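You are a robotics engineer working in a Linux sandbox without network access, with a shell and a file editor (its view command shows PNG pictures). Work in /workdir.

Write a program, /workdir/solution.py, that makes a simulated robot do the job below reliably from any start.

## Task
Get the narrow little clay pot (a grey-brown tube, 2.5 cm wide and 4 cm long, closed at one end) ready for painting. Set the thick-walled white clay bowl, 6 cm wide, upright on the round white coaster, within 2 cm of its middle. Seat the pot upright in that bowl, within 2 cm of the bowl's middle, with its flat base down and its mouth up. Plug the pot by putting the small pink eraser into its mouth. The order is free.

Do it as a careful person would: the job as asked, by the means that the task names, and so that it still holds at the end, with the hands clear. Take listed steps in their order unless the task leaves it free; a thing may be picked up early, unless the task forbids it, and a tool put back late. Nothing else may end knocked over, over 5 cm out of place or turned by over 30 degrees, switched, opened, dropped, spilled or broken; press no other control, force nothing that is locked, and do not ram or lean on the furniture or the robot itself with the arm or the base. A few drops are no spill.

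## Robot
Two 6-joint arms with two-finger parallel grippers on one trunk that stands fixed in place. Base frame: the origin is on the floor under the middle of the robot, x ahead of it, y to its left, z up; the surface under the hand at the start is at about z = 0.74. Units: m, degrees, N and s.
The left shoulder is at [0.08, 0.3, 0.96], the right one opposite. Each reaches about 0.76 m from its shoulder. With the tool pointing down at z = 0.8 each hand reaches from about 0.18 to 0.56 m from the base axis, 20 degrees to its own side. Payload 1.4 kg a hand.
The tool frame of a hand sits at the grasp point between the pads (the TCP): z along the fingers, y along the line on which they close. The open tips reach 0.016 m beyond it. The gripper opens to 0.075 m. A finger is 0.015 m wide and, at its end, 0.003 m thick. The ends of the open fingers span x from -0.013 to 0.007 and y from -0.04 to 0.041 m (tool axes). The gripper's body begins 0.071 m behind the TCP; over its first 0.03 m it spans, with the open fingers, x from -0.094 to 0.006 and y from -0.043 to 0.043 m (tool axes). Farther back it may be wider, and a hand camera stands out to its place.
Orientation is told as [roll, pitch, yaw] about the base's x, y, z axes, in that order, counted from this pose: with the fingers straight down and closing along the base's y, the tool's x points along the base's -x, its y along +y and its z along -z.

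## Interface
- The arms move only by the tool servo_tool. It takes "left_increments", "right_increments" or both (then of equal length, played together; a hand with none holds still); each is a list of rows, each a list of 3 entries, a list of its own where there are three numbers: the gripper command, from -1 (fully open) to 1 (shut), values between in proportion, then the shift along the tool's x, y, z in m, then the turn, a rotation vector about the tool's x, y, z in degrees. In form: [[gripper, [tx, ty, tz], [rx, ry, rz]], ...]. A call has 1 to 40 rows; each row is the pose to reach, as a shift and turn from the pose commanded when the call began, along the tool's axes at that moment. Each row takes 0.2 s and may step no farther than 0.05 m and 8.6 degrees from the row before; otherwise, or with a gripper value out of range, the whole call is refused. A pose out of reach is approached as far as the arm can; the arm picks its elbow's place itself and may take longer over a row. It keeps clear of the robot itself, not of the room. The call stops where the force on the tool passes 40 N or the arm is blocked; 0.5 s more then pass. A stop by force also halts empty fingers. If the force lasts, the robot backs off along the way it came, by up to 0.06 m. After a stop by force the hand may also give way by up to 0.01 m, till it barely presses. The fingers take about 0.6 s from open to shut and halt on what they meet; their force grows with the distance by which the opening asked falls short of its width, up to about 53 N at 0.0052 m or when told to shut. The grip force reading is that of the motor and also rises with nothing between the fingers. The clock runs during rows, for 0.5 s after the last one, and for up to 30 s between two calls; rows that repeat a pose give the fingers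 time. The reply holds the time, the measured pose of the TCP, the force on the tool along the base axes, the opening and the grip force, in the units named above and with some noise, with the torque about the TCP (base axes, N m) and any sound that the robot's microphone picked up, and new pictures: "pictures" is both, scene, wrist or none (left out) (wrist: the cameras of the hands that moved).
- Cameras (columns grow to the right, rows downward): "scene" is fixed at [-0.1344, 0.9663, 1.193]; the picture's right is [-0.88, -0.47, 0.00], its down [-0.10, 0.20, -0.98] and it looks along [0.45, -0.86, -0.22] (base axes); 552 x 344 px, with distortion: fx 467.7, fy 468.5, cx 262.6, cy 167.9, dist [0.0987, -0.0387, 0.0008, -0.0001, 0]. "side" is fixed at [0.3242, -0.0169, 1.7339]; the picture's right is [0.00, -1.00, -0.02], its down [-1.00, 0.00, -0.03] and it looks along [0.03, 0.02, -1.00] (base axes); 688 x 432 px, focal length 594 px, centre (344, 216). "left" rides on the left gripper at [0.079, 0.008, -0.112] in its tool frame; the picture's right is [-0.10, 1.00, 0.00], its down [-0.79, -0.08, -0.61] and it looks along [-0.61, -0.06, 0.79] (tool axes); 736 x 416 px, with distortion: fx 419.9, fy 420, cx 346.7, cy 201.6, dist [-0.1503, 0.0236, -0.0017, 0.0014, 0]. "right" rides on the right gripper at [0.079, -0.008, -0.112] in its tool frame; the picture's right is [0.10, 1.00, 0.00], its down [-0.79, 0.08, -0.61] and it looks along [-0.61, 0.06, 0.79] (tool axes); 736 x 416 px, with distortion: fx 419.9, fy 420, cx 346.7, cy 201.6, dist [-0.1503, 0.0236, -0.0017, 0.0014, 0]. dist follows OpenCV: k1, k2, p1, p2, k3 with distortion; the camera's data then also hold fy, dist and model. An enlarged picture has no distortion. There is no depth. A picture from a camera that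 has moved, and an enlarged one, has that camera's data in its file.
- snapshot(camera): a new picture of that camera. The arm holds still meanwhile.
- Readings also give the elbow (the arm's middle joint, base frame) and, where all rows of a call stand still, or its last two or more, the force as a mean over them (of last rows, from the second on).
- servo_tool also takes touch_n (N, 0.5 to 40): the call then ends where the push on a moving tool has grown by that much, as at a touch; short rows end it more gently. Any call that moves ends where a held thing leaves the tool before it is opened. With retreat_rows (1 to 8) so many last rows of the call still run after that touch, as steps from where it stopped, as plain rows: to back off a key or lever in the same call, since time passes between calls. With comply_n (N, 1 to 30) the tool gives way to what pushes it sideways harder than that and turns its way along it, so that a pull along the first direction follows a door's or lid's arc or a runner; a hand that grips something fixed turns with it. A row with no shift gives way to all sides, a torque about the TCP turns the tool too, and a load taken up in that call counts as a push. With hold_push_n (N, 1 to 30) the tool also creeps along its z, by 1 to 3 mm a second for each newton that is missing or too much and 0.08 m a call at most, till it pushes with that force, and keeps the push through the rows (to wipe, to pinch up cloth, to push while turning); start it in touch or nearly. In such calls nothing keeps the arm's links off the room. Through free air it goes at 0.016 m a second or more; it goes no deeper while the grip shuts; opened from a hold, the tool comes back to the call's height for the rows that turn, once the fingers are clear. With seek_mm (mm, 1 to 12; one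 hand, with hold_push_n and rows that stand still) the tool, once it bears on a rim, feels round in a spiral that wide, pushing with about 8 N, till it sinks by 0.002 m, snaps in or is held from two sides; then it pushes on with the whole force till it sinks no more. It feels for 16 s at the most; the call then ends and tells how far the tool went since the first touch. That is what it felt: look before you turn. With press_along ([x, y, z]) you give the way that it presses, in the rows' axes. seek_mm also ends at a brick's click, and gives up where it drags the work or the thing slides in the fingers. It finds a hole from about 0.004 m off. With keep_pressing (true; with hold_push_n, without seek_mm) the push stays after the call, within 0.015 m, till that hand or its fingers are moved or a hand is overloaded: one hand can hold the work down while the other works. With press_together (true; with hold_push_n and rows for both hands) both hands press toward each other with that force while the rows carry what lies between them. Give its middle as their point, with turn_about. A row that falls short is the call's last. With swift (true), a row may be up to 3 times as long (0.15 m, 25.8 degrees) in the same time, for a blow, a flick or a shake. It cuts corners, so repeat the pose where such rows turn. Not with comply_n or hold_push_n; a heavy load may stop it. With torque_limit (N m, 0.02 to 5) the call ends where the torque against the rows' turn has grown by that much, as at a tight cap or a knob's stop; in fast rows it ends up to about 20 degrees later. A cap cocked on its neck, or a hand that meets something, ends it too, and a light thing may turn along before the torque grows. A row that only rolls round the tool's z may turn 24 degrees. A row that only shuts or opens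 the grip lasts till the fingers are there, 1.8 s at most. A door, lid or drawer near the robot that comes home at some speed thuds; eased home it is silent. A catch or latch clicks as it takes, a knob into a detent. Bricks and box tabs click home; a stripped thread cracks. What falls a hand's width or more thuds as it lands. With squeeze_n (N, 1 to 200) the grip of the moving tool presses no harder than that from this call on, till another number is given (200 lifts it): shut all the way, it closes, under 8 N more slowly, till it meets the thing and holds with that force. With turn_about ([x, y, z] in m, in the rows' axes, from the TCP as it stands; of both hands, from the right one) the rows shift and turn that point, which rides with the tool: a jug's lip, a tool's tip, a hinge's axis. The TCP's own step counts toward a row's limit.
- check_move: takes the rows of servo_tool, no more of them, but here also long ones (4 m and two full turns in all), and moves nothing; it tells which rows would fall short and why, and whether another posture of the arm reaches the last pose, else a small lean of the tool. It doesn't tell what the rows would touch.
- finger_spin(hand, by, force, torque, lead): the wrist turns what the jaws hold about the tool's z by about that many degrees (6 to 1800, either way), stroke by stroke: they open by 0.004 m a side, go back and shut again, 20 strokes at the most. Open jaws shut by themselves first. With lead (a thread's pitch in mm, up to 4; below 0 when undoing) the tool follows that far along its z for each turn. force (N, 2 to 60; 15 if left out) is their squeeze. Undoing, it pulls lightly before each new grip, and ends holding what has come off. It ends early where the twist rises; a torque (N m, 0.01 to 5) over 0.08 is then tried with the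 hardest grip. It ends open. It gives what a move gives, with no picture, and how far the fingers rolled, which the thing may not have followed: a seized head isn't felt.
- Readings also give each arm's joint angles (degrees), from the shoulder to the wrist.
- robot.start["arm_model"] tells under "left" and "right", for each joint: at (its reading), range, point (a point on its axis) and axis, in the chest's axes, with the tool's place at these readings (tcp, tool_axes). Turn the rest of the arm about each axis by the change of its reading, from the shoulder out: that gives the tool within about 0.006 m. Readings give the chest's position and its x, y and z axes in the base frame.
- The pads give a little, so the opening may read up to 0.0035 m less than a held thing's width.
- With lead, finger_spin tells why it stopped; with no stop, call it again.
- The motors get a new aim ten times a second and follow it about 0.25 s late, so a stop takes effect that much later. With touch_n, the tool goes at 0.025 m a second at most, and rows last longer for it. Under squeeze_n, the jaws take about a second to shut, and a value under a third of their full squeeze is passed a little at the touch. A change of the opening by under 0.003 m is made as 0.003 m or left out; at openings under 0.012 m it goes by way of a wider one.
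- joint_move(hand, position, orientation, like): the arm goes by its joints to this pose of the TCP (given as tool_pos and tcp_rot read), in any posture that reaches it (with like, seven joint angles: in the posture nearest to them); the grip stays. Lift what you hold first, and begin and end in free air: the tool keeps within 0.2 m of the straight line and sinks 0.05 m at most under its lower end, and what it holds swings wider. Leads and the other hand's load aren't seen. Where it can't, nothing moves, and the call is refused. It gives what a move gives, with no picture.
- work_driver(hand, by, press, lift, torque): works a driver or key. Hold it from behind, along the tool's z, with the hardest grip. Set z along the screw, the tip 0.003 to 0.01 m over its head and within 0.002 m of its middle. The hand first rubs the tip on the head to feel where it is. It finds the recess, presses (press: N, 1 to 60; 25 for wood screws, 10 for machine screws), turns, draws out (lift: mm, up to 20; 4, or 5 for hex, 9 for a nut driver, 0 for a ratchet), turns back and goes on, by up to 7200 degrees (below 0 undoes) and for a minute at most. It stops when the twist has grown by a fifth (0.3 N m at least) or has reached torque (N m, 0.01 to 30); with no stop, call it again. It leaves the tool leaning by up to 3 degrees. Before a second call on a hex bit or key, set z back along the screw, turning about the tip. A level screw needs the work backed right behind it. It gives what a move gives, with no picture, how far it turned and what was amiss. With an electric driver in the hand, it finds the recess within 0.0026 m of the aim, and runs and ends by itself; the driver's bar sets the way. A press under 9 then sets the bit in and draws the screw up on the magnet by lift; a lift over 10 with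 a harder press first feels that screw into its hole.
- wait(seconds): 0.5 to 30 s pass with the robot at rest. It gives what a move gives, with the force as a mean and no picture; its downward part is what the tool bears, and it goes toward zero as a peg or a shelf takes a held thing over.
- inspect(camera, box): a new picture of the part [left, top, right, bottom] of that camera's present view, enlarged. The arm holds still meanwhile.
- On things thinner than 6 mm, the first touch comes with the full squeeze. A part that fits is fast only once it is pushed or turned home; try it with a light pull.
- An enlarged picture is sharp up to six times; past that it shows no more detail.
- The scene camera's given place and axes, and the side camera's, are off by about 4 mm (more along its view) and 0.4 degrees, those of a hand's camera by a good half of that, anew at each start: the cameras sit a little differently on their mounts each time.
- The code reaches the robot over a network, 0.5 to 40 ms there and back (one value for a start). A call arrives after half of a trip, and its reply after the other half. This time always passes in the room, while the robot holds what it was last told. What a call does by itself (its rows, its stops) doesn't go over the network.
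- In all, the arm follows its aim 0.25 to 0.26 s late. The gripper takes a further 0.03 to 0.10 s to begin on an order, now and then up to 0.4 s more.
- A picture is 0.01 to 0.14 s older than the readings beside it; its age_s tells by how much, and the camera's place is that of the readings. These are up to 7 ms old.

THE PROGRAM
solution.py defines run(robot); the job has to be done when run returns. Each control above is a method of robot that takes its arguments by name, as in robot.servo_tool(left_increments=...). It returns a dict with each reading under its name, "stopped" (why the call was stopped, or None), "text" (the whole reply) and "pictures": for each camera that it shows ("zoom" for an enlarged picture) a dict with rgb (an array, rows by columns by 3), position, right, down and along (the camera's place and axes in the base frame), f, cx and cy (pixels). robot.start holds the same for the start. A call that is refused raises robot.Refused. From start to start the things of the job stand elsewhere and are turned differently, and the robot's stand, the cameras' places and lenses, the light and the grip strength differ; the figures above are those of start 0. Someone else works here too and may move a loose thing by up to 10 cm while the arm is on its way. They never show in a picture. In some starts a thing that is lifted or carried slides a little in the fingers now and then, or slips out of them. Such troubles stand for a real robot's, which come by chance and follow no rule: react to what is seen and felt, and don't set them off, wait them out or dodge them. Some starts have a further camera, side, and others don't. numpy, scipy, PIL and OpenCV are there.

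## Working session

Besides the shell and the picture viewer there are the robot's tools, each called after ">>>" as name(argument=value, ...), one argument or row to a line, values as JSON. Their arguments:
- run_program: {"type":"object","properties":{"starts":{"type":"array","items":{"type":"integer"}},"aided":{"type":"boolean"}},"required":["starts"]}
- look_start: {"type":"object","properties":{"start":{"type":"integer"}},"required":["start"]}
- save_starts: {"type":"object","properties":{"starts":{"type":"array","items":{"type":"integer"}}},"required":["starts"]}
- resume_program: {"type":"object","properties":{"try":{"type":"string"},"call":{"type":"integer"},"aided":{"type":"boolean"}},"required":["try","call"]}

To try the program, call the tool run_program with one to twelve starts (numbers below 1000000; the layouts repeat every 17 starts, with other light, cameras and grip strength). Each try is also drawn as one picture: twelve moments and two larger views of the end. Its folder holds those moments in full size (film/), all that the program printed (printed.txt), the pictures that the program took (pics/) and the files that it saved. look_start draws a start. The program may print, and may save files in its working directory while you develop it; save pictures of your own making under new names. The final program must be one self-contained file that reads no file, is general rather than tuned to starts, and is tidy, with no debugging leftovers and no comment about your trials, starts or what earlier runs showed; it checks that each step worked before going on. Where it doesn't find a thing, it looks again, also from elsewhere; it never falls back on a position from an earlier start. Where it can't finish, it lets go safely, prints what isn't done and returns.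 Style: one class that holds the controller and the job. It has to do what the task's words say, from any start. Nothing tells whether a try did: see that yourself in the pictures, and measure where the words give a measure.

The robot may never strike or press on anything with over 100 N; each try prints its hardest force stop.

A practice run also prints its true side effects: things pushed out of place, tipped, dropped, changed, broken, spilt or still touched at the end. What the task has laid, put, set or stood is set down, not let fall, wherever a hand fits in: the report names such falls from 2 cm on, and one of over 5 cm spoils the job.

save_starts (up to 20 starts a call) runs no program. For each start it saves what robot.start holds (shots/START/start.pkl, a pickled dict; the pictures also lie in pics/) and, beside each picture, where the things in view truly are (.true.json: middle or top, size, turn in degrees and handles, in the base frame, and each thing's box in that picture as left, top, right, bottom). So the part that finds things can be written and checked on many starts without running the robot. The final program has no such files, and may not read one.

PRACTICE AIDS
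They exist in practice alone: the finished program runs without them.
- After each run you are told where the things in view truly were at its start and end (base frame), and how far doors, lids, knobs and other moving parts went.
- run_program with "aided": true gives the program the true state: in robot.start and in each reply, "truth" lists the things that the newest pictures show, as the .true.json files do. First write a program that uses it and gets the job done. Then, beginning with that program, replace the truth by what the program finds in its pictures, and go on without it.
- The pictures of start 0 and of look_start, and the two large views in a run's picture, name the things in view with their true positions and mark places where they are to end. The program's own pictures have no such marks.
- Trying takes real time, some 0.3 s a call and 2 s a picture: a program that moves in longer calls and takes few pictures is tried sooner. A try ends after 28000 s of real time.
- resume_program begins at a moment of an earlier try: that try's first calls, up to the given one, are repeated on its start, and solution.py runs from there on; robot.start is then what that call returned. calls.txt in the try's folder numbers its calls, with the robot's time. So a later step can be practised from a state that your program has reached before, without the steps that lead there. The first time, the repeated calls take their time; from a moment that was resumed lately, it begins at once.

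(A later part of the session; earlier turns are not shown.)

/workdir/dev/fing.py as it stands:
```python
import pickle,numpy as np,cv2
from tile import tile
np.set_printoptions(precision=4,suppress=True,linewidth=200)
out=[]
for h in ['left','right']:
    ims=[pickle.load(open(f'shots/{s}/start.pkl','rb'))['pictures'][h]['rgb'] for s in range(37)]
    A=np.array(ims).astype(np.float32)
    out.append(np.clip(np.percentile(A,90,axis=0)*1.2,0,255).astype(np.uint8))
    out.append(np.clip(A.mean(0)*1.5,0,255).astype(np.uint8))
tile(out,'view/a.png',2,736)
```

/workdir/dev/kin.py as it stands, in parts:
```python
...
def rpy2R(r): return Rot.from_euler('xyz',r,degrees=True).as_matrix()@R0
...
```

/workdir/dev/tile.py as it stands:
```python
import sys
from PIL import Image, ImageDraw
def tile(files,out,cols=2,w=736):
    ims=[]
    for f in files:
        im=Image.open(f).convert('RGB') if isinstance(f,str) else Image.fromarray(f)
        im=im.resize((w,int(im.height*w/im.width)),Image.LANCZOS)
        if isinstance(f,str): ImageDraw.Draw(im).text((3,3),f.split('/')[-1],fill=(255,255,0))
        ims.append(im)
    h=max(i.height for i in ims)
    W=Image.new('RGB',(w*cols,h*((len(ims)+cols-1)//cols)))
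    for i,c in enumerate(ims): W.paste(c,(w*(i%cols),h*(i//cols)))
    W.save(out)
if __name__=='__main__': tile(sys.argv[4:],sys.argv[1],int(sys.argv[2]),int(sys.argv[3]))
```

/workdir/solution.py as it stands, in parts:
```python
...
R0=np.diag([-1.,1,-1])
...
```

View /workdir/view/a.png

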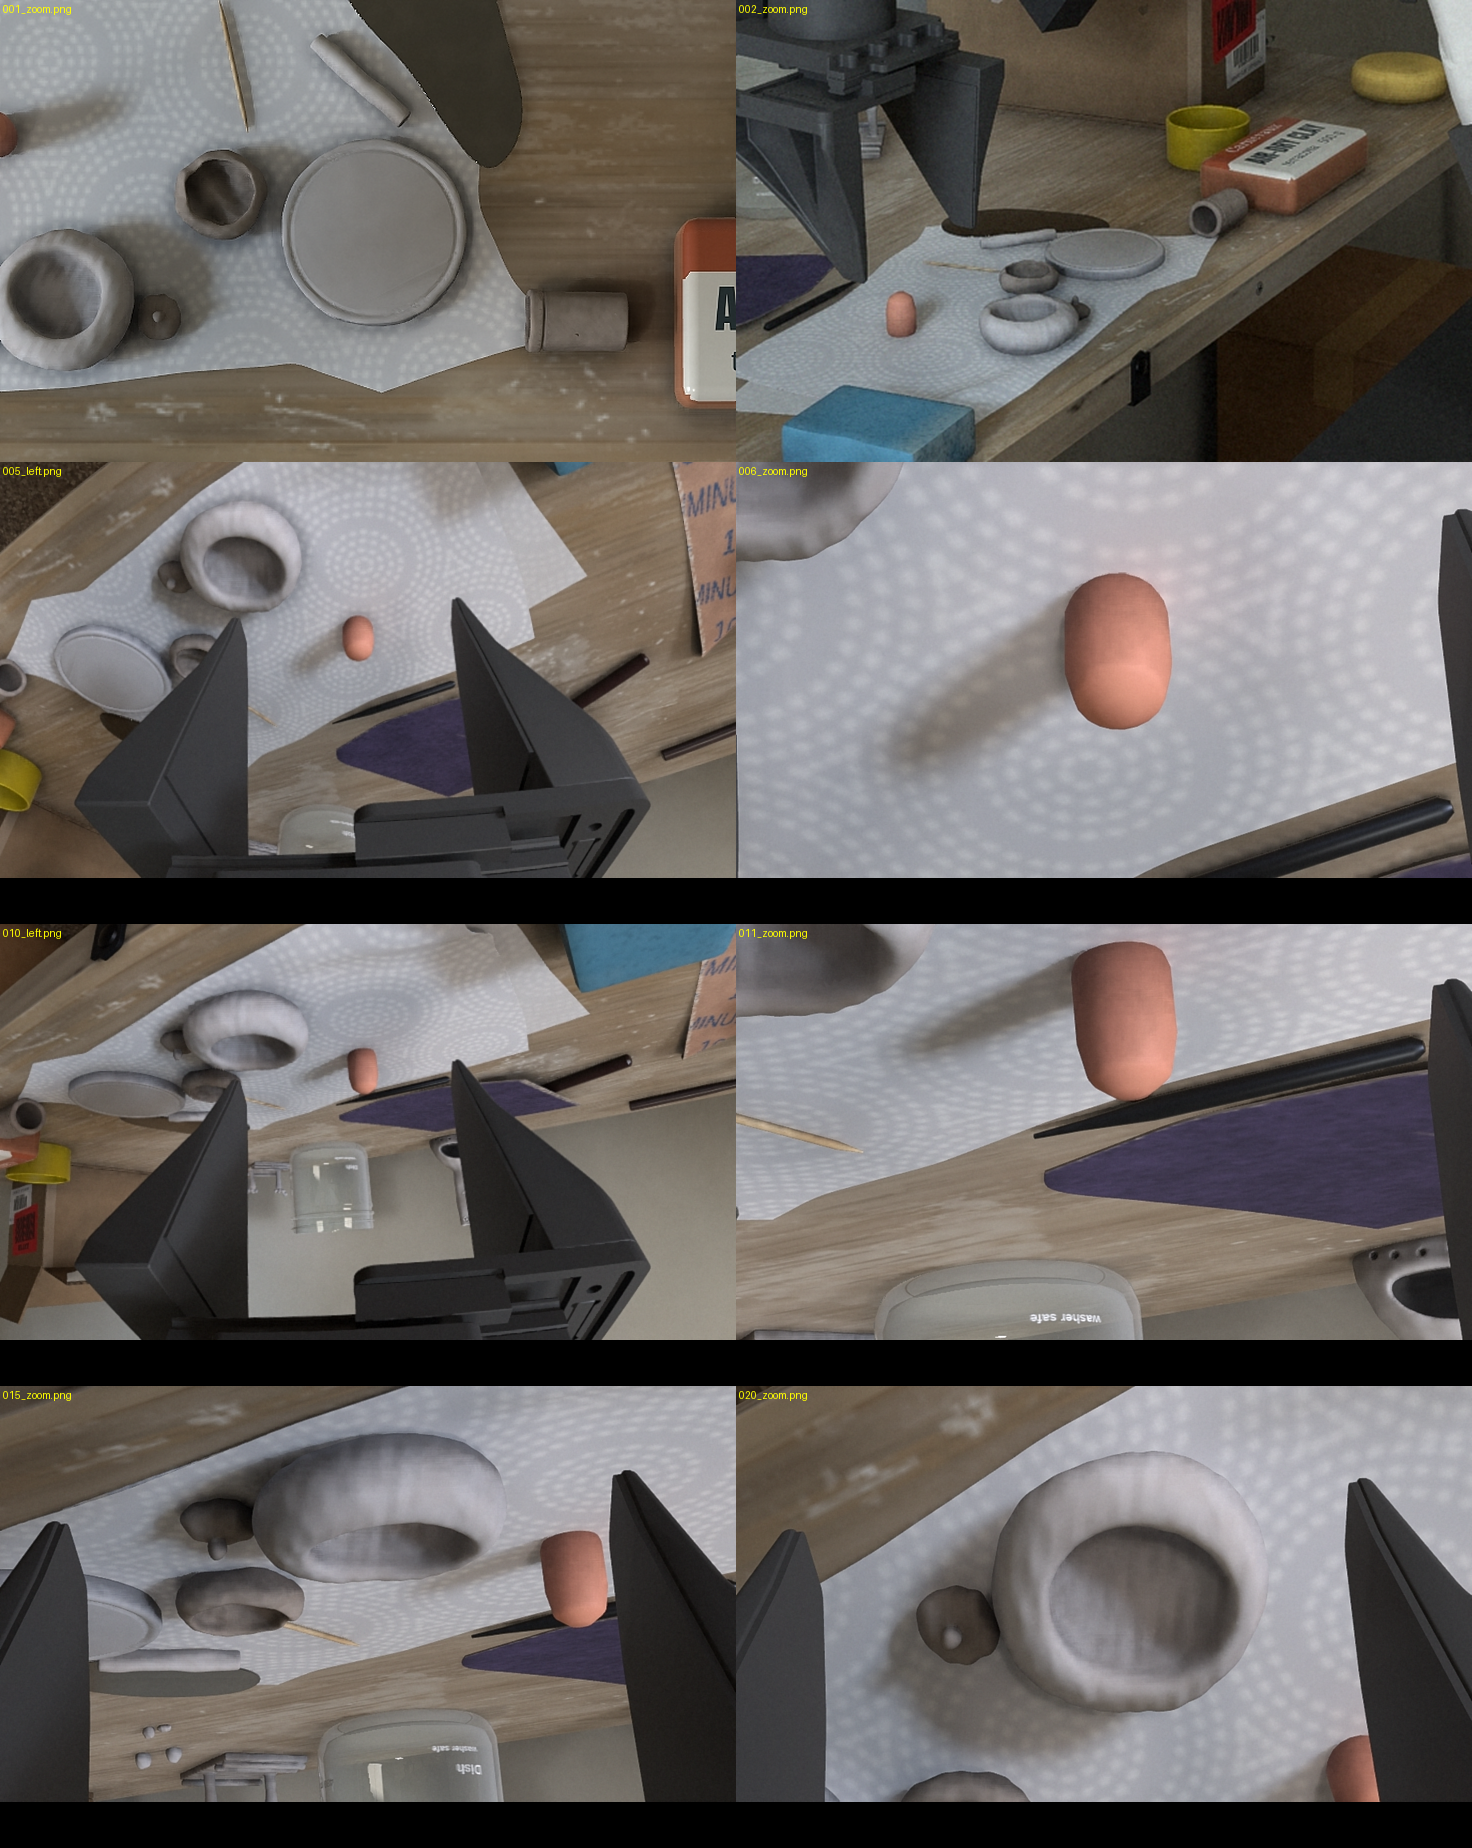

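>>> run_program(
  starts=[6,0],
  aided=true,
)

```text
start 6: the program ran to its end; ended at 50 s after 36 calls; force stops 0; side effects: none; picture: runs/004_start6/film.png
truly, at the start (base frame, m): clay pinch bowl middle [0.481, 0.217, 0.751], turned -172.0 degrees; round clay coaster middle [0.518, -0.008, 0.744], turned 90.0 degrees; tall clay pot middle [0.507, -0.062, 0.76], turned -114.0 degrees; pink eraser middle [0.61, 0.181, 0.753], turned -156.0 degrees; sanding sponge middle [0.493, 0.323, 0.753]; round sponge middle [0.533, -0.401, 0.754]; front end flap middle [0.618, -0.291, 0.892], turned to 22.0 degrees (shut -90.0, open 22.0); terracotta clay pack middle [0.51, -0.15, 0.755], turned -90.0 degrees; paper towel middle [0.556, 0.196, 0.74], its own corners [[0.483, 0.275, 0.74], [0.491, 0.092, 0.74], [0.646, 0.104, 0.74], [0.61, 0.316, 0.74]], 100% lying open; clay stopper middle [0.511, 0.123, 0.748], turned -90.0 degrees; emery cloth middle [0.591, 0.4, 0.743], its own corners [[0.541, 0.426, 0.755], [0.497, 0.354, 0.744], [0.708, 0.387, 0.745], [0.674, 0.434, 0.74]], 100% lying open; yellow slip cup middle [0.585, -0.171, 0.756], turned -90.0 degrees; paper towel middle [0.562, 0.136, 0.741], its own corners [[0.478, 0.27, 0.741], [0.502, -0.038, 0.74], [0.681, 0.043, 0.74], [0.642, 0.281, 0.741]], 100% lying open; small clay dish middle [0.56, 0.097, 0.747], turned -90.0 degrees; clay pack middle [0.678, -0.284, 0.774], turned -85.0 degrees; steel modelling tool middle [0.656, 0.181, 0.743], turned 91.0 degrees
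truly, at the end (base frame, m): clay pinch bowl middle [0.481, 0.217, 0.751], turned -172.0 degrees; round clay coaster middle [0.518, -0.008, 0.744], turned 90.0 degrees; tall clay pot middle [0.507, -0.062, 0.76], turned -114.0 degrees; pink eraser middle [0.61, 0.181, 0.753], turned -156.0 degrees; sanding sponge middle [0.493, 0.323, 0.753]; paper towel middle [0.556, 0.196, 0.74], its own corners [[0.483, 0.275, 0.74], [0.491, 0.092, 0.74], [0.646, 0.104, 0.74], [0.61, 0.316, 0.74]], 100% lying open; clay stopper middle [0.511, 0.123, 0.748], turned -90.0 degrees; round sponge middle [0.533, -0.401, 0.754]; emery cloth middle [0.591, 0.4, 0.743], its own corners [[0.541, 0.426, 0.755], [0.497, 0.354, 0.744], [0.708, 0.387, 0.745], [0.674, 0.434, 0.74]], 100% lying open; front end flap middle [0.618, -0.291, 0.892], turned to 22.0 degrees (shut -90.0, open 22.0); paper towel middle [0.562, 0.136, 0.741], its own corners [[0.478, 0.27, 0.741], [0.502, -0.038, 0.74], [0.681, 0.043, 0.74], [0.642, 0.281, 0.741]], 100% lying open; terracotta clay pack middle [0.51, -0.15, 0.755], turned -90.0 degrees; small clay dish middle [0.56, 0.097, 0.747], turned -90.0 degrees; steel modelling tool middle [0.656, 0.181, 0.743], turned 91.0 degrees; toothpick middle [0.615, 0.093, 0.742], turned -168.0 degrees; yellow slip cup middle [0.585, -0.171, 0.756], turned -90.0 degrees
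truly, parts that move: front end flap turns from -90 (shut) to 22 (open) degrees: 22 at the start, 22 to 22 on the way, 22 at the end; near side flap turns from -90 (shut) to 78 (open) degrees: 78 at the start, 78 to 78 on the way, 78 at the end

start 0: the program ran to its end; ended at 52 s after 36 calls; force stops 0; side effects: none; picture: runs/004_start0/film.png
truly, at the start (base frame, m): clay pinch bowl middle [0.467, 0.112, 0.751], turned -90.0 degrees; round clay coaster middle [0.495, -0.015, 0.744], turned -90.0 degrees; tall clay pot middle [0.458, -0.097, 0.753], turned -170.0 degrees; pink eraser middle [0.535, 0.14, 0.753], turned -91.0 degrees; sanding sponge middle [0.443, 0.273, 0.753]; terracotta clay pack middle [0.46, -0.2, 0.755], turned -90.0 degrees; front end flap middle [0.568, -0.341, 0.892], turned to 22.0 degrees (shut -90.0, open 22.0); yellow slip cup middle [0.535, -0.221, 0.756], turned -90.0 degrees; emery cloth middle [0.541, 0.35, 0.743], its own corners [[0.491, 0.376, 0.755], [0.447, 0.304, 0.744], [0.658, 0.337, 0.745], [0.624, 0.384, 0.74]], 100% lying open; round sponge middle [0.483, -0.451, 0.754]; paper towel middle [0.506, 0.146, 0.74], its own corners [[0.433, 0.225, 0.74], [0.441, 0.042, 0.74], [0.596, 0.054, 0.74], [0.56, 0.266, 0.74]], 100% lying open; clay pack middle [0.628, -0.334, 0.774], turned -85.0 degrees; pink sponge middle [0.6, 0.435, 0.756]; clay stopper middle [0.461, 0.073, 0.748], turned -90.0 degrees; paper towel middle [0.512, 0.086, 0.741], its own corners [[0.429, 0.22, 0.74], [0.452, -0.088, 0.74], [0.631, -0.007, 0.74], [0.592, 0.231, 0.741]], 100% lying open; near side flap middle [0.689, -0.226, 0.871], turned to 78.0 degrees (shut -90.0, open 78.0)
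truly, at the end (base frame, m): clay pinch bowl middle [0.467, 0.112, 0.751], turned -90.0 degrees; round clay coaster middle [0.495, -0.015, 0.744], turned -90.0 degrees; tall clay pot middle [0.458, -0.097, 0.753], turned -170.0 degrees; pink eraser middle [0.535, 0.14, 0.753], turned -91.0 degrees; sanding sponge middle [0.443, 0.273, 0.753]; front end flap middle [0.568, -0.341, 0.892], turned to 22.0 degrees (shut -90.0, open 22.0); emery cloth middle [0.541, 0.35, 0.743], its own corners [[0.491, 0.376, 0.755], [0.447, 0.304, 0.744], [0.658, 0.337, 0.745], [0.624, 0.384, 0.74]], 100% lying open; round sponge middle [0.483, -0.451, 0.754]; terracotta clay pack middle [0.46, -0.2, 0.755], turned -90.0 degrees; paper towel middle [0.506, 0.146, 0.74], its own corners [[0.433, 0.225, 0.74], [0.441, 0.042, 0.74], [0.596, 0.054, 0.74], [0.56, 0.266, 0.74]], 100% lying open; clay stopper middle [0.461, 0.073, 0.748], turned -90.0 degrees; yellow slip cup middle [0.535, -0.221, 0.756], turned -90.0 degrees; pink sponge middle [0.6, 0.435, 0.756]; paper towel middle [0.512, 0.086, 0.741], its own corners [[0.429, 0.22, 0.74], [0.452, -0.088, 0.74], [0.631, -0.007, 0.74], [0.592, 0.231, 0.741]], 100% lying open; small clay dish middle [0.51, 0.047, 0.747], turned -90.0 degrees; steel modelling tool middle [0.606, 0.131, 0.743], turned 91.0 degrees
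truly, parts that move: front end flap turns from -90 (shut) to 22 (open) degrees: 22 at the start, 22 to 22 on the way, 22 at the end; near side flap turns from -90 (shut) to 78 (open) degrees: 78 at the start, 78 to 78 on the way, 78 at the end
```

```bash
cd /workdir; python3 dev/fing.py; cat > dev/t.py <<'E'
import pickle,sys
from tile import tile
L=pickle.load(open('runs/004_start6/log.pkl','rb'))
for i,(t,r,s) in enumerate(L): print(i,t,list(r.get('pictures',{})),end=' | ')
print([k for k in L[9][1]])
z=[r['pictures']['zoom']['rgb'] for t,r,s in L if t in('zoom pot','zoom side','zoom eraser')]
tile([z[i] for i in (1,3,4,5,7,8)],'view/b.png',2,600)
E
python3 dev/t.py
```

```text
0 start ['scene', 'right', 'left', 'side'] | 1 survey ['right', 'left'] | 2 survey ['right', 'left'] | 3 survey ['right', 'left'] | 4 survey ['right', 'left'] | 5 survey ['right', 'left'] | 6 move [] | 7 look eraser ['left'] | 8 look eraser ['left'] | 9 zoom eraser ['zoom'] | 10 look eraser ['left'] | 11 zoom eraser ['zoom'] | 12 look eraser ['left'] | 13 look bowl ['left'] | 14 look bowl ['left'] | 15 zoom bowl ['zoom'] | 16 look bowl ['left'] | 17 zoom bowl ['zoom'] | 18 look coaster ['left'] | 19 look coaster ['left'] | 20 move [] | 21 look pot ['right'] | 22 look pot ['right'] | 23 zoom pot ['zoom'] | 24 look pot ['right'] | 25 zoom pot ['zoom'] | 26 look pot ['right'] | 27 zoom pot ['zoom'] | 28 look pot ['right'] | 29 zoom pot ['zoom'] | 30 look coaster ['right'] | 31 zoom coaster ['zoom'] | 32 look coaster ['right'] | 33 zoom coaster ['zoom'] | 34 move [] | 35 zoom side ['zoom'] | 36 zoom side ['zoom'] | ['stopped', 'text', '4.12 times; it has an f, cx and cy of its own', 'truth', 'pictures']Traceback (most recent call last):
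  File "/workdir/dev/t.py", line 7, in <module>
    tile([z[i] for i in (1,3,4,5,7,8)],'view/b.png',2,600)
          ~^^^
IndexError: list index out of range
```

View /workdir/view/a.png

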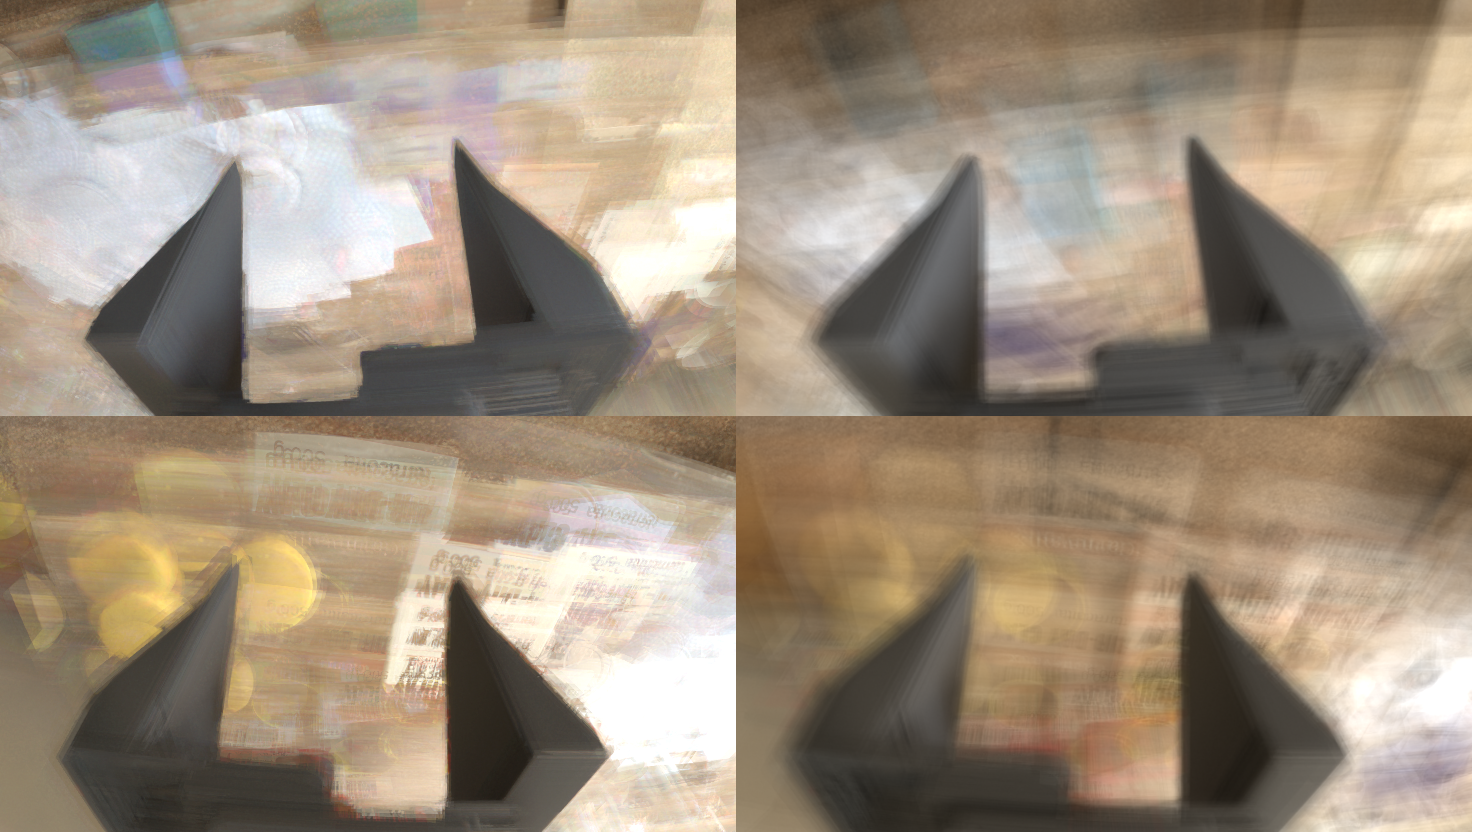

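View /workdir/view/b.png

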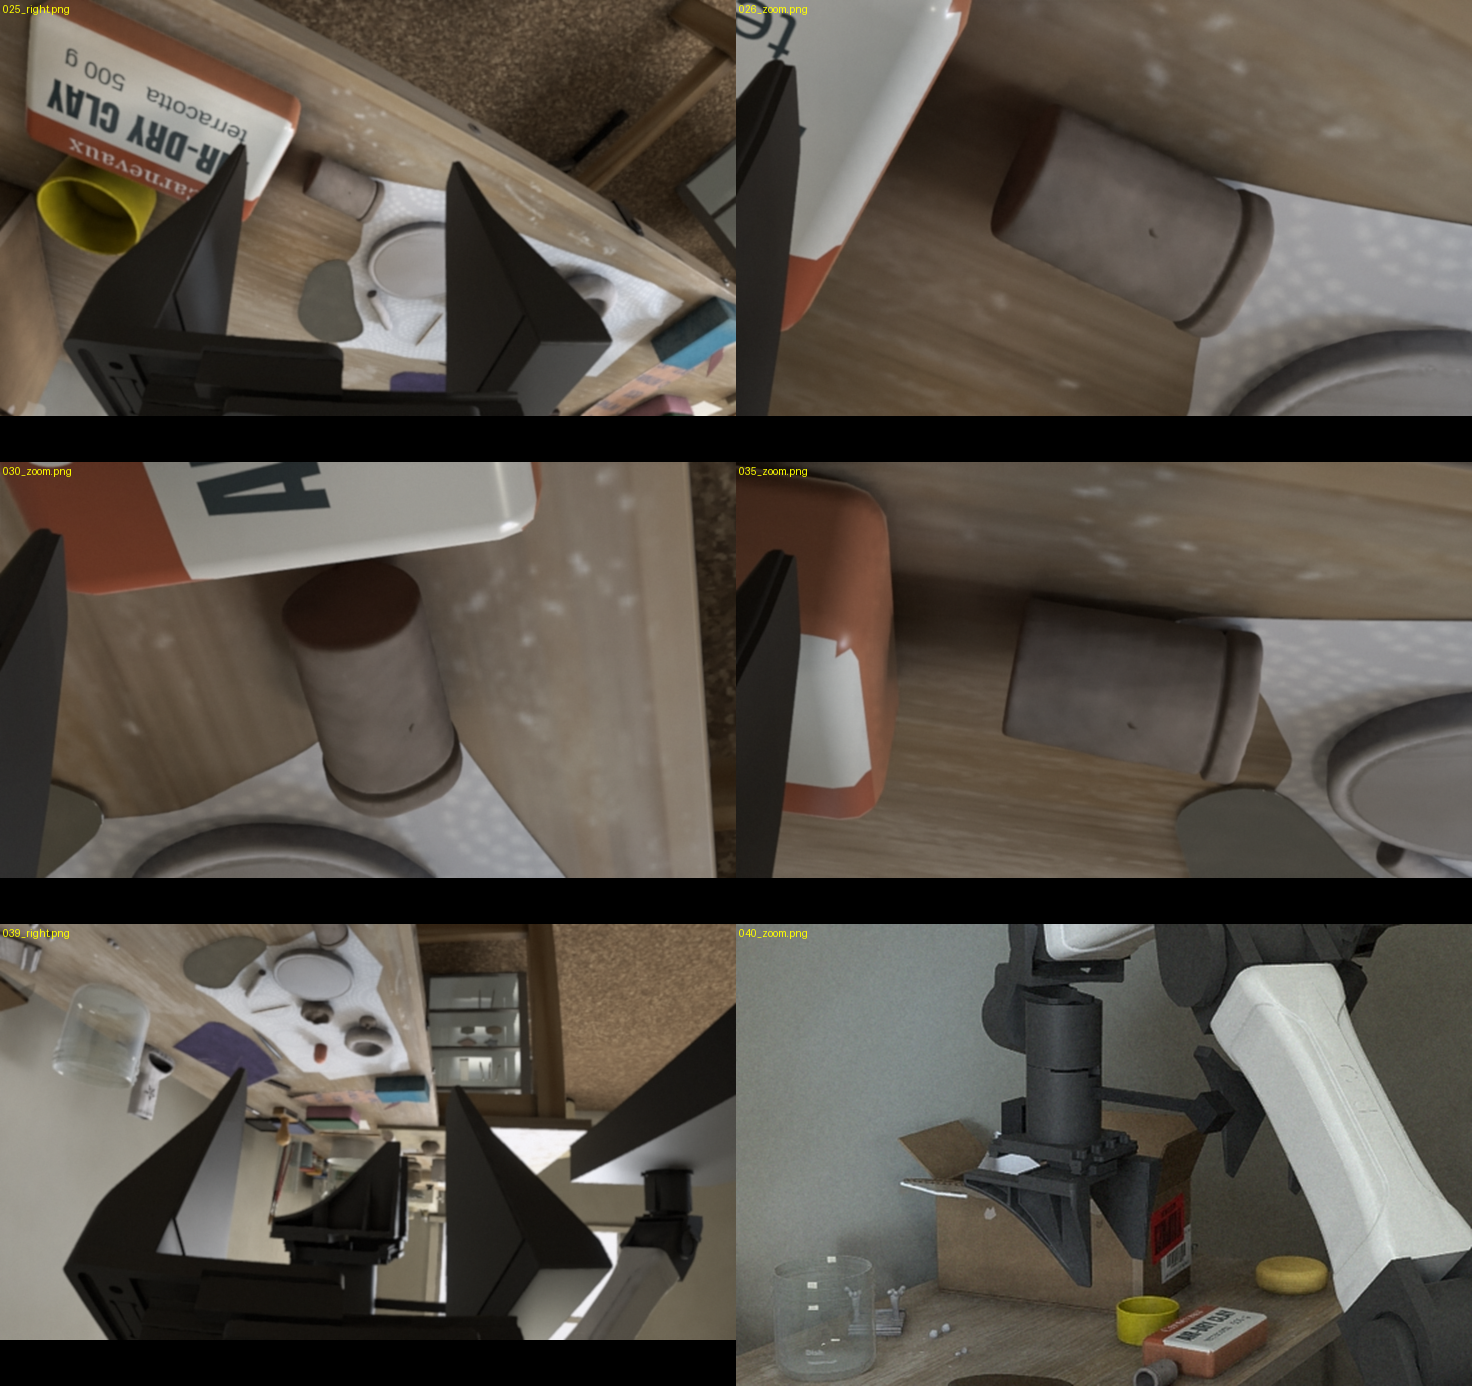

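```bash
cd /workdir; rm view/*; sed -i 's/(1,3,4,5,7,8)/(1,2,3,5,6,7)/' dev/t.py; python3 dev/t.py >/dev/null && echo ok
```

```text
ok
```

View /workdir/view/b.png

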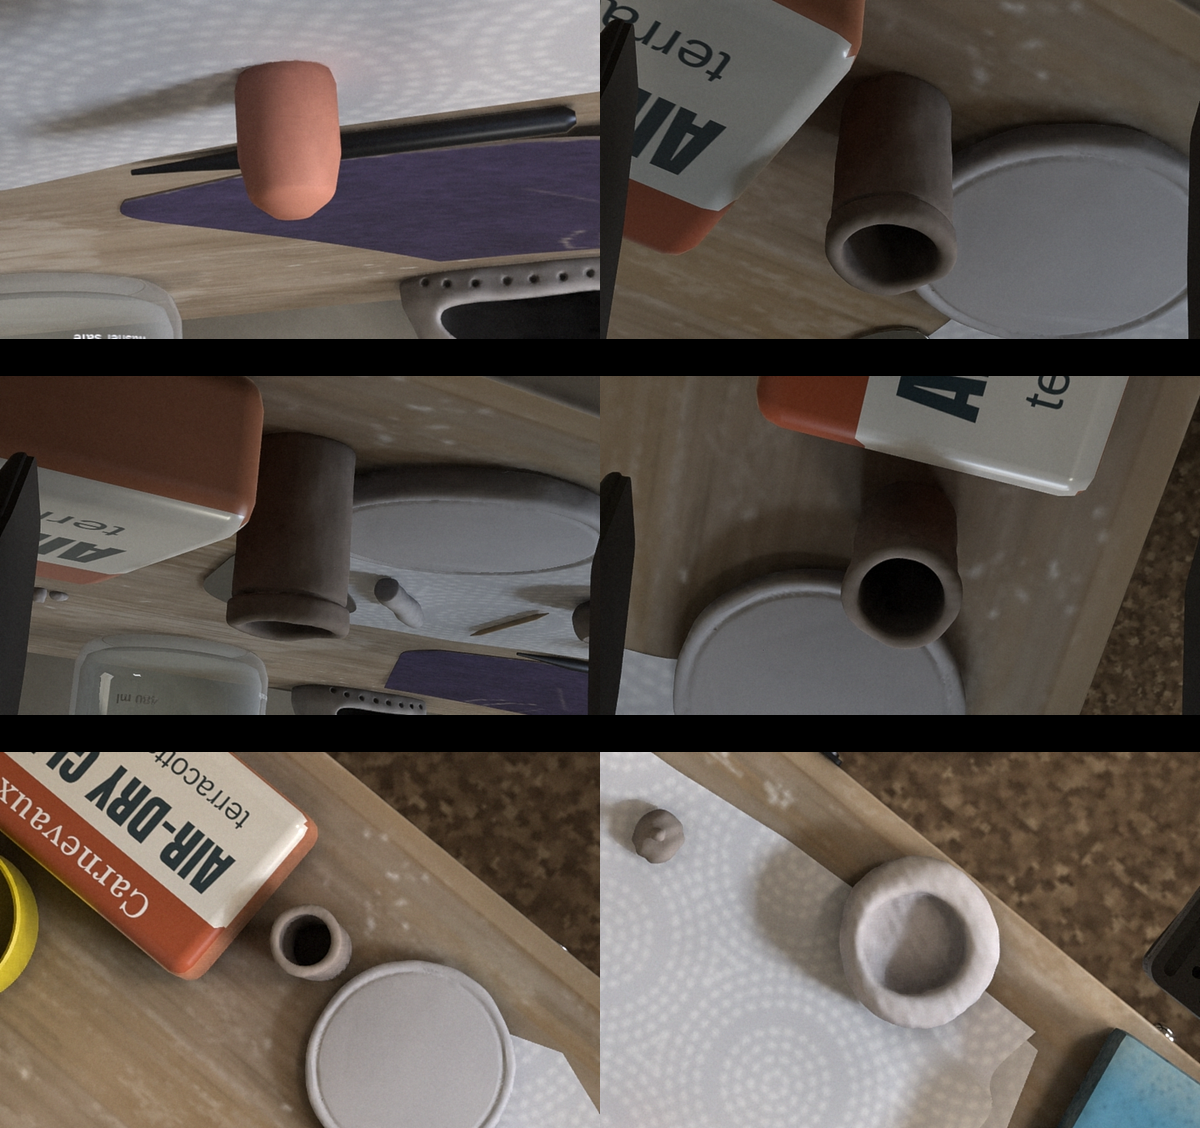

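```bash
cd /workdir; cat > dev/t.py <<'E'
import pickle,numpy as np,cv2
from kin import rpy2R
np.set_printoptions(precision=4,suppress=True,linewidth=200)
L=pickle.load(open('runs/003_start0/log.pkl','rb'))
last=None;V=[]
for t,r in L:
    if 'left_tool_pos' in r: last=r
    for c,p in r.get('pictures',{}).items(): V.append((c,p,last))
print([(i,v[0]) for i,v in enumerate(V)])
def ray(p,uv):
    K=np.array([[p['f'],0,p['cx']],[0,p.get('fy',p['f']),p['cy']],[0,0,1]])
    n=cv2.undistortPoints(np.float64(uv).reshape(-1,1,2),K,p.get('dist')).reshape(-1,2)
    return np.c_[n,np.ones(len(n))]@np.array([p['right'],p['down'],p['along']])
def onplane(p,st,h,uv,ax,val):
    R=rpy2R(st[h+'_tcp_rot']); o=R.T@(p['position']-st[h+'_tool_pos']); d=ray(p,uv)@R
    return o+d*((val-o[ax])/d[:,ax])[:,None]
c,p,st=V[2]
print('near face x=.007',onplane(p,st,'left',[(237,157),(75,341),(150,341),(90,305),(200,205),(457,136),(612,270),(650,341),(535,325),(495,190),(355,345)],0,.007))
print('inner -y',onplane(p,st,'left',[(237,157),(246,176),(248,250),(247,398),(150,341)],1,-.0375))
print('inner +y',onplane(p,st,'left',[(457,136),(452,150),(460,230),(473,332),(535,325)],1,.0375))
c,p,st=V[-2]
cv2.imwrite('view/a.png',cv2.resize(np.clip(p['rgb'][120:320,250:450,::-1]*2.0,0,255).astype(np.uint8),None,fx=4,fy=4,interpolation=cv2.INTER_CUBIC))
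print('side view',onplane(p,st,'left',[(390,217),(399,220),(405,300),(385,232),(360,258),(330,278),(275,290),(272,310),(290,335),(385,335)],1,-.04))
E
python3 dev/t.py
```

```text
[(0, 'zoom'), (1, 'zoom'), (2, 'left'), (3, 'zoom'), (4, 'left'), (5, 'zoom'), (6, 'left'), (7, 'zoom'), (8, 'left'), (9, 'zoom'), (10, 'right'), (11, 'zoom'), (12, 'right'), (13, 'zoom'), (14, 'right'), (15, 'zoom'), (16, 'right'), (17, 'zoom')]
near face x=.007 [[ 0.007  -0.0368  0.0107]
 [ 0.007  -0.0605 -0.0629]
 [ 0.007  -0.0413 -0.0628]
 [ 0.007  -0.0615 -0.0524]
 [ 0.007  -0.0428 -0.0153]
 [ 0.007   0.0386  0.0121]
 [ 0.007   0.0607 -0.052 ]
 [ 0.007   0.0599 -0.0709]
 [ 0.007   0.0386 -0.064 ]
 [ 0.007   0.0426 -0.0193]
 [ 0.007   0.0027 -0.0653]]
inner -y [[ 0.0058 -0.0375  0.0127]
 [-0.0047 -0.0375  0.0163]
 [-0.0231 -0.0375 -0.004 ]
 [-0.0499 -0.0375 -0.0469]
 [ 0.0125 -0.0375 -0.0666]]
inner +y [[ 0.0096  0.0375  0.0077]
 [ 0.0007  0.0375  0.0136]
 [-0.0194  0.0375 -0.0057]
 [-0.0385  0.0375 -0.0339]
 [ 0.0095  0.0375 -0.0657]]
side view [[-0.0064 -0.04    0.0084]
 [ 0.0013 -0.04    0.006 ]
 [ 0.0088 -0.04   -0.0588]
 [-0.01   -0.04   -0.0042]
 [-0.0302 -0.04   -0.0265]
 [-0.0553 -0.04   -0.0444]
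 [-0.1054 -0.04   -0.0578]
 [-0.1067 -0.04   -0.0753]
 [-0.0879 -0.04   -0.0949]
 [-0.006  -0.04   -0.0874]]
```

```bash
cd /workdir; cat > dev/loc.py <<'E'
import cv2, numpy as np, pickle, time
from types import SimpleNamespace as Record
from scipy.spatial.transform import Rotation as Rot
TABLE=0.74
DOWN=np.diag([-1.,1,-1])
def rpy2R(r): return Rot.from_euler('xyz',r,degrees=True).as_matrix()@DOWN
def turn(v): return Rot.from_rotvec(v).as_matrix()
def make_view(pic,hand=None,st=None):
    R=np.array([pic['right'],pic['down'],pic['along']]).T
    u,_,w=np.linalg.svd(R); R=u@w
    v=Record(rgb=pic['rgb'],f=np.array([pic['f'],pic.get('fy',pic['f'])]),c=np.array([pic['cx'],pic['cy']]),dist=np.array(pic.get('dist',np.zeros(5)),float),R=R,p=np.array(pic['position'],float),hand=hand)
    v.R0,v.p0=v.R.copy(),v.p.copy()
    v.free=np.ones(v.rgb.shape[:2],np.uint8)
    if hand:
        v.tp,v.tR=np.array(st[hand+'_tool_pos']),rpy2R(st[hand+'_tcp_rot']); v.q=np.array(st[hand+'_joint angles'])[[0,1,3,4,5,6]]
        w=st[hand+'_grip_width']/2
        parts=[[(x,s*(w+t),z) for x,t,z in P] for s in(-1,1) for P in ([(.007,0,.013),(-.004,0,.017),(.007,.003,.013),(-.022,0,-.005),(.008,.006,-.017),(.008,0,-.017)],
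              [(-.022,0,-.005),(.008,.006,-.017),(.008,0,-.017),(.008,.024,-.052),(.008,.024,-.07),(-.05,0,-.046),(.008,0,-.07)])]
        parts.append([(x,y,z) for x,z in((.008,-.062),(.008,-.085),(-.04,-.075)) for y in(-.045,.045)])
        m=np.zeros_like(v.free)
        for P in parts:
            uv,_=project(v,v.tp+np.array(P)@v.tR.T,clip=False)
            cv2.fillConvexPoly(m,cv2.convexHull(np.int32(uv)),1)
        k=int(10*v.f[0]/420)*2+1
        v.free=1-cv2.dilate(m,np.ones((k,k),np.uint8))
    return v
def project(v,X,clip=True):
    c=(X-v.p)@v.R
    z=np.maximum(c[...,2],1e-3); x=c[...,0]/z; y=c[...,1]/z
    r2=np.minimum(x*x+y*y,2.); k1,k2,p1,p2,k3=v.dist
    g=1+r2*(k1+r2*(k2+r2*k3))
    uv=np.stack([x*g+2*p1*x*y+p2*(r2+2*x*x),y*g+p1*(r2+2*y*y)+2*p2*x*y],-1)*v.f+v.c-.5
    return uv,z
def rectify(v,res,box):
    xs=np.arange(box[0],box[1],res/2)+res/4; ys=np.arange(box[2],box[3],res/2)+res/4
    xs=xs[:len(xs)//2*2]; ys=ys[:len(ys)//2*2]
    X=np.stack(np.broadcast_arrays(xs[:,None],ys[None],TABLE),-1).astype(np.float32)
    uv,z=project(v,X); uv=uv.astype(np.float32)
    if not hasattr(v,'grey'): v.grey=np.log(v.rgb.astype(np.float32).mean(2)+12)
    g=cv2.remap(v.grey,uv,None,cv2.INTER_LINEAR,borderMode=cv2.BORDER_REPLICATE)
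    ok=cv2.remap(v.free,uv,None,cv2.INTER_NEAREST)
    foot=z*np.linalg.norm(X-v.p,axis=-1)/(v.p[2]-TABLE)/v.f[0]
    ok=ok*(foot<2.5*res)
    size=(len(ys)//2,len(xs)//2)
    g=cv2.resize(g,size,interpolation=cv2.INTER_AREA); ok=(cv2.resize(ok.astype(np.float32),size,interpolation=cv2.INTER_AREA)>.99).astype(np.float32)
    blur=lambda a,s:cv2.GaussianBlur(a*ok,(0,0),s)/(cv2.GaussianBlur(ok,(0,0),s)+1e-6)
    b=blur(g,.8)-blur(g,3.5)
    b=b/np.sqrt(blur(b*b,5)+.008**2)*ok
    return Record(img=b,ok=ok,res=res,org=np.array([box[0],box[2]])+res/2,R=v.R.copy(),p=v.p.copy())
def match(a,b,reach,half=12):
    n=2*half+1; k=np.ones((n,n),np.uint8)
    full=cv2.erode(a.ok,k,borderValue=0)*cv2.erode(b.ok,k,borderValue=0)
    tex=cv2.cornerMinEigenVal(a.img,n-4)*full
    step=max(8,int(np.sqrt(full.sum()/250)))
    B=np.pad(b.img,reach); out=[]
    for i in range(0,tex.shape[0],step):
        for j in range(0,tex.shape[1],step):
            t=tex[i:i+step,j:j+step]
            if t.max()<=1e-3: continue
            r,c=np.add(np.unravel_index(t.argmax(),t.shape),(i,j))
            s=cv2.matchTemplate(B[r-half:r+half+1+2*reach,c-half:c+half+1+2*reach],a.img[r-half:r+half+1,c-half:c+half+1],cv2.TM_CCOEFF_NORMED)
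            y,x=np.unravel_index(s.argmax(),s.shape)
            if s[y,x]<.5 or min(y,x)==0 or max(y,x)==2*reach: continue
            w=s[y-1:y+2,x-1:x+2]
            H=np.array([[w[0,1]+w[2,1]-2*w[1,1],(w[0,0]+w[2,2]-w[0,2]-w[2,0])/4],[0,w[1,0]+w[1,2]-2*w[1,1]]]); H[1,0]=H[0,1]
            if np.linalg.eigvalsh(H)[1]>-.02: continue
            d=np.clip(-np.linalg.solve(H,[(w[2,1]-w[0,1])/2,(w[1,2]-w[1,0])/2]),-1,1)
            out.append((r,c,r+y-reach+d[0],c+x-reach+d[1]))
    if len(out)<12: return None
    out=np.array(out)
    H,good=cv2.findHomography(out[:,:2],out[:,2:],cv2.RANSAC,1.2)
    if H is None or good.sum()<12: return None
    out=out[good[:,0]>0]
    rays=lambda m,g:(np.c_[m.org+g*m.res,np.full(len(g),TABLE)]-m.p)@m.R
    return rays(a,out[:,:2]),rays(b,out[:,2:]),a.res
def skew(v):
    S=np.zeros(v.shape+(3,)); S[...,0,1]=-v[...,2];S[...,0,2]=v[...,1];S[...,1,2]=-v[...,0]
    return S-np.swapaxes(S,-1,-2)
def hit(v,rays):
    d=rays@v.R.T; d=d*((TABLE-v.p[2])/d[:,2:])
    A=np.zeros((len(d),2,3)); A[:,0,0]=A[:,1,1]=1; A[:,:,2]=-d[:,:2]/d[:,2:]
    return v.p[:2]+d[:,:2],np.concatenate([A,-A@skew(d)],2)
def err(v):
    w=Rot.from_matrix(v.R@v.R0.T).as_rotvec()
    tp=getattr(v,'tp',v.p0); arm=turn(w)@(tp-v.p0)
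    J=np.eye(6); J[:3,3:]=-skew(arm)
    return np.r_[v.p+arm-tp,w],J
def adjust(V,M,iters=6,rel=True):
    n=len(V)
    for it in range(iters):
        H=np.zeros((6*n,6*n)); g=np.zeros(6*n); rs=[]
        def add(idx,J,r):
            k=np.concatenate([np.arange(6*i,6*i+6) for i in idx]); H[np.ix_(k,k)]+=J.T@J; g[k]+=J.T@r
        for (i,j),(ra,rb,res) in M.items():
            Xa,Ja=hit(V[i],ra); Xb,Jb=hit(V[j],rb); r=Xa-Xb; J=np.concatenate([Ja,-Jb],2)
            J[:,:,[2,8]]-=r[:,:,None]/(V[i].p[2]+V[j].p[2]-2*TABLE)
            e=np.linalg.norm(r,axis=1); s=res*.5*max(1,16/3**it)
            w=1/np.sqrt(1+(e/s)**2)/(res*.7); rs.append(np.median(e))
            add((i,j),(J*w[:,None,None]).reshape(-1,12),(r*w[:,None]).ravel())
        last={}
        for i,v in enumerate(V):
            e,J=err(v); w=1/np.repeat([.012,.12] if v.hand else [.002,.004],3)
            add((i,),J*w[:,None],e*w)
            if v.hand in last and rel:
                j=last[v.hand]; e2,J2=err(V[j]); w=1/np.repeat([.004,.025],3)
                add((i,j),np.c_[J,-J2]*w[:,None],(e-e2)*w)
            if v.hand: last[v.hand]=i
        d=-np.linalg.solve(H,g).reshape(n,6)
        for v,x in zip(V,d): v.p=v.p+x[:3]; v.R=turn(x[3:])@v.R
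    return rs
def load(path,side=False):
    V=[]
    for t,r,s in pickle.load(open(path,'rb')):
        for c,p in r.get('pictures',{}).items():
            if c in('left','right'): V.append(make_view(p,c,s)); V[-1].tag=t
            elif c=='side' and side: V.append(make_view(p)); V[-1].tag='side'
    return V
BOX=(.33,.8,-.45,.55)
if __name__=='__main__':
    import sys
    np.set_printoptions(precision=2,suppress=True,linewidth=200)
    V=load(sys.argv[1],True); S=V[:13]
    def pairs(S,res,reach,P):
        Rr=[rectify(v,res,BOX) for v in S]; M={}
        for i,j in P:
            m=match(Rr[i],Rr[j],reach)
            if m: M[i,j]=m
        return M
    P=[(i,j) for j in range(len(S)) for i in range(j)]
    for res,reach in((.002,25),(.002,8),(.001,4)):
        t=time.time(); M=pairs(S,res,reach,P); rs=adjust(S,M)
        print(len(M),[len(m[0]) for m in M.values()][::4],np.median(rs)*1e3,max(rs)*1e3,time.time()-t)
    for k in range(13,len(V)):
        v=V[k]; prev=[u for u in V[:k] if u.hand==v.hand][-1]; e,_=err(prev)
        E=turn(e[3:]); v.R=E@v.R0; v.p=v.tp+e[:3]+E@(v.p0-v.tp)
        for res,reach in((.002,10),(.001,5),(.0007,3)):
            b=rectify(v,res,BOX); c=[]
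            for i,u in enumerate(V[:k]):
                key='r%d'%(res*1e4)
                if not hasattr(u,key): setattr(u,key,rectify(u,res,BOX))
                c.append((getattr(u,key).ok*b.ok).sum())
            cnt=[]
            for i in np.argsort(c)[::-1][:5]:
                m=match(getattr(V[i],key),b,reach)
                if m: M[i,k]=m; cnt.append(len(m[0]))
            rs=adjust(V[:k+1],M,5)
        v.cnt=cnt
    adjust(V,M,rel=False)
    for v in V:
        e,_=err(v); print(v.tag[:12].ljust(12),v.hand,e[:3]*1e3,np.degrees(e[3:]),np.round(getattr(v,'q',0)),getattr(v,'cnt',''))
        for k in list(vars(v)):
            if k[0]=='r' and k!='rgb': delattr(v,k)
    pickle.dump((V,M),open(sys.argv[1].replace('log.pkl','views.pkl'),'wb'))
E
time python3 dev/loc.py runs/004_start6/log.pkl
```

```text
77 [91, 67, 26, 112, 87, 71, 58, 78, 46, 42, 151, 36, 55, 255, 109, 55, 109, 42, 34, 82] 0.8489880519866538 46.36504354265899 2.3587472438812256
78 [16, 39, 64, 64, 65, 66, 49, 46, 54, 85, 47, 94, 98, 75, 97, 106, 96, 157, 234, 162] 0.6466722851887261 7.859702180808635 4.9059717655181885
78 [73, 80, 65, 64, 163, 45, 102, 101, 114, 156, 20, 99, 72, 119, 105, 138, 173, 144, 230, 243] 0.2945723449484685 2.8014468881074253 6.8593339920043945
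start        right [-8.14 -1.2   4.37] [ 0.41 -1.57  0.85] [-0. 27. 93. 60. 90. -0.] 
start        left [-1.64  0.1   3.64] [-0.01 -1.41  1.19] [ 0. 27. 93. 60. 90. -0.] 
side         None [ 3.13  0.75 -1.38] [-0.26  0.05  0.08] 0 
survey       right [-6.64 -0.84  4.19] [ 0.6  -1.65  0.68] [ 6. 21. 82. 83. 90. -3.] 
survey       left [-0.34  1.04  3.21] [-0.07 -1.65  1.43] [ 6. 22. 82. 83. 90. -3.] 
survey       right [-6.97 -0.71  3.71] [ 0.69 -1.54  0.82] [19. 24. 76. 85. 90. -2.] 
survey       left [-1.06 -0.55  3.55] [-0.27 -1.69  1.4 ] [19. 23. 77. 84. 90. -2.] 
survey       right [-6.7   0.1   3.08] [ 0.75 -1.49  0.79] [26. 34. 63. 87. 90.  6.] 
survey       left [-0.7  -1.74  2.83] [-0.25 -1.75  1.33] [26. 34. 63. 87. 90.  6.] 
survey       right [-7.68  1.25  3.29] [ 0.66 -1.45  1.05] [25. 38. 57. 88. 90.  5.] 
survey       left [-1.85 -2.33  2.98] [-0.25 -1.52  1.15] [25. 38. 57. 88. 90.  5.] 
survey       right [-7.48  0.9   4.21] [ 0.41 -1.45  1.05] [12. 41. 51. 88. 90.  2.] 
survey       left [-1.83 -0.42  3.79] [-0.08 -1.43  1.26] [11. 41. 51. 88. 90.  1.] 
look eraser  left [-1.91  1.32  3.68] [-0.37 -1.18  1.45] [12. 47. 65. 57. 90. -0.] [229, 282, 277, 269, 274]
look eraser  left [-3.25  1.69  3.29] [-0.57 -1.15  1.39] [12. 44. 88. 23. 90. -0.] [263, 248, 225, 240, 240]
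look eraser  left [-4.28  1.73  3.3 ] [-0.88 -0.95  1.15] [ 12.  38. 112.  -9.  90.   0.] [135, 135, 190, 143, 198]
look eraser  left [-2.87 -1.76  3.23] [-0.65 -1.48  1.33] [ 22.  46.  78.  38. 109.  47.] [166, 183, 180, 178, 258]
look bowl    left [-2.05 -1.07  4.37] [-0.24 -1.17  1.16] [ 12.  20. 112.  38.  91.   1.] [117, 121, 128, 118, 168]
look bowl    left [-3.15  0.1   4.84] [-0.55 -0.91  1.01] [ 11.  17. 130.   8.  90.  -0.] [74, 47, 35, 67, 51]
look bowl    left [-1.68  2.75  2.85] [-0.44 -0.92  0.96] [ -4.  18. 136.  -0.  66. -40.] [27, 41, 39, 31]
look coaster left [-2.7   1.3   3.54] [-1.01 -0.68  1.29] [ 34.  31. 119.  -5.  89.  -0.] [82, 94, 108, 131, 99]
look coaster left [-2.29  1.82  4.67] [-0.97  0.39  1.29] [ 34.  32. 131. -27.  90.   0.] [47, 50, 49, 31, 15]
look pot     right [-7.   -2.47  2.24] [ 0.56 -1.3   0.82] [28. 47. 60. 72. 90.  0.] [83, 98, 65, 57, 56]
look pot     right [-7.6  -3.62  1.44] [ 0.36 -1.21  0.87] [28. 44. 80. 48. 90.  0.] [73, 62, 34, 62, 37]
look pot     right [-8.3  -4.52  2.15] [-0.15 -0.99  1.09] [ 28.  26. 130. -16.  90.  -0.] [34, 39, 32, 14, 46]
look pot     right [-0.4  -4.57  3.52] [ 0.53 -1.05  0.78] [ 30.  66.  28.  88.  99. -67.] [18, 22]
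look pot     right [-0.01 -5.15  3.47] [ 0.5  -1.    0.75] [ 30.  66.  28.  88.  99. -67.] [288]
look coaster right [-6.87 -4.38  0.41] [ 0.22 -1.25  0.91] [32. 43. 83. 40. 90. -1.] [48, 59]
look coaster right [-7.33 -5.8   2.65] [-0.05 -0.32  1.32] [ 33.  30. 126. -16.  90.   0.] [48, 41]
real	0m54.439s
user	0m50.783s
sys	0m4.880s
```

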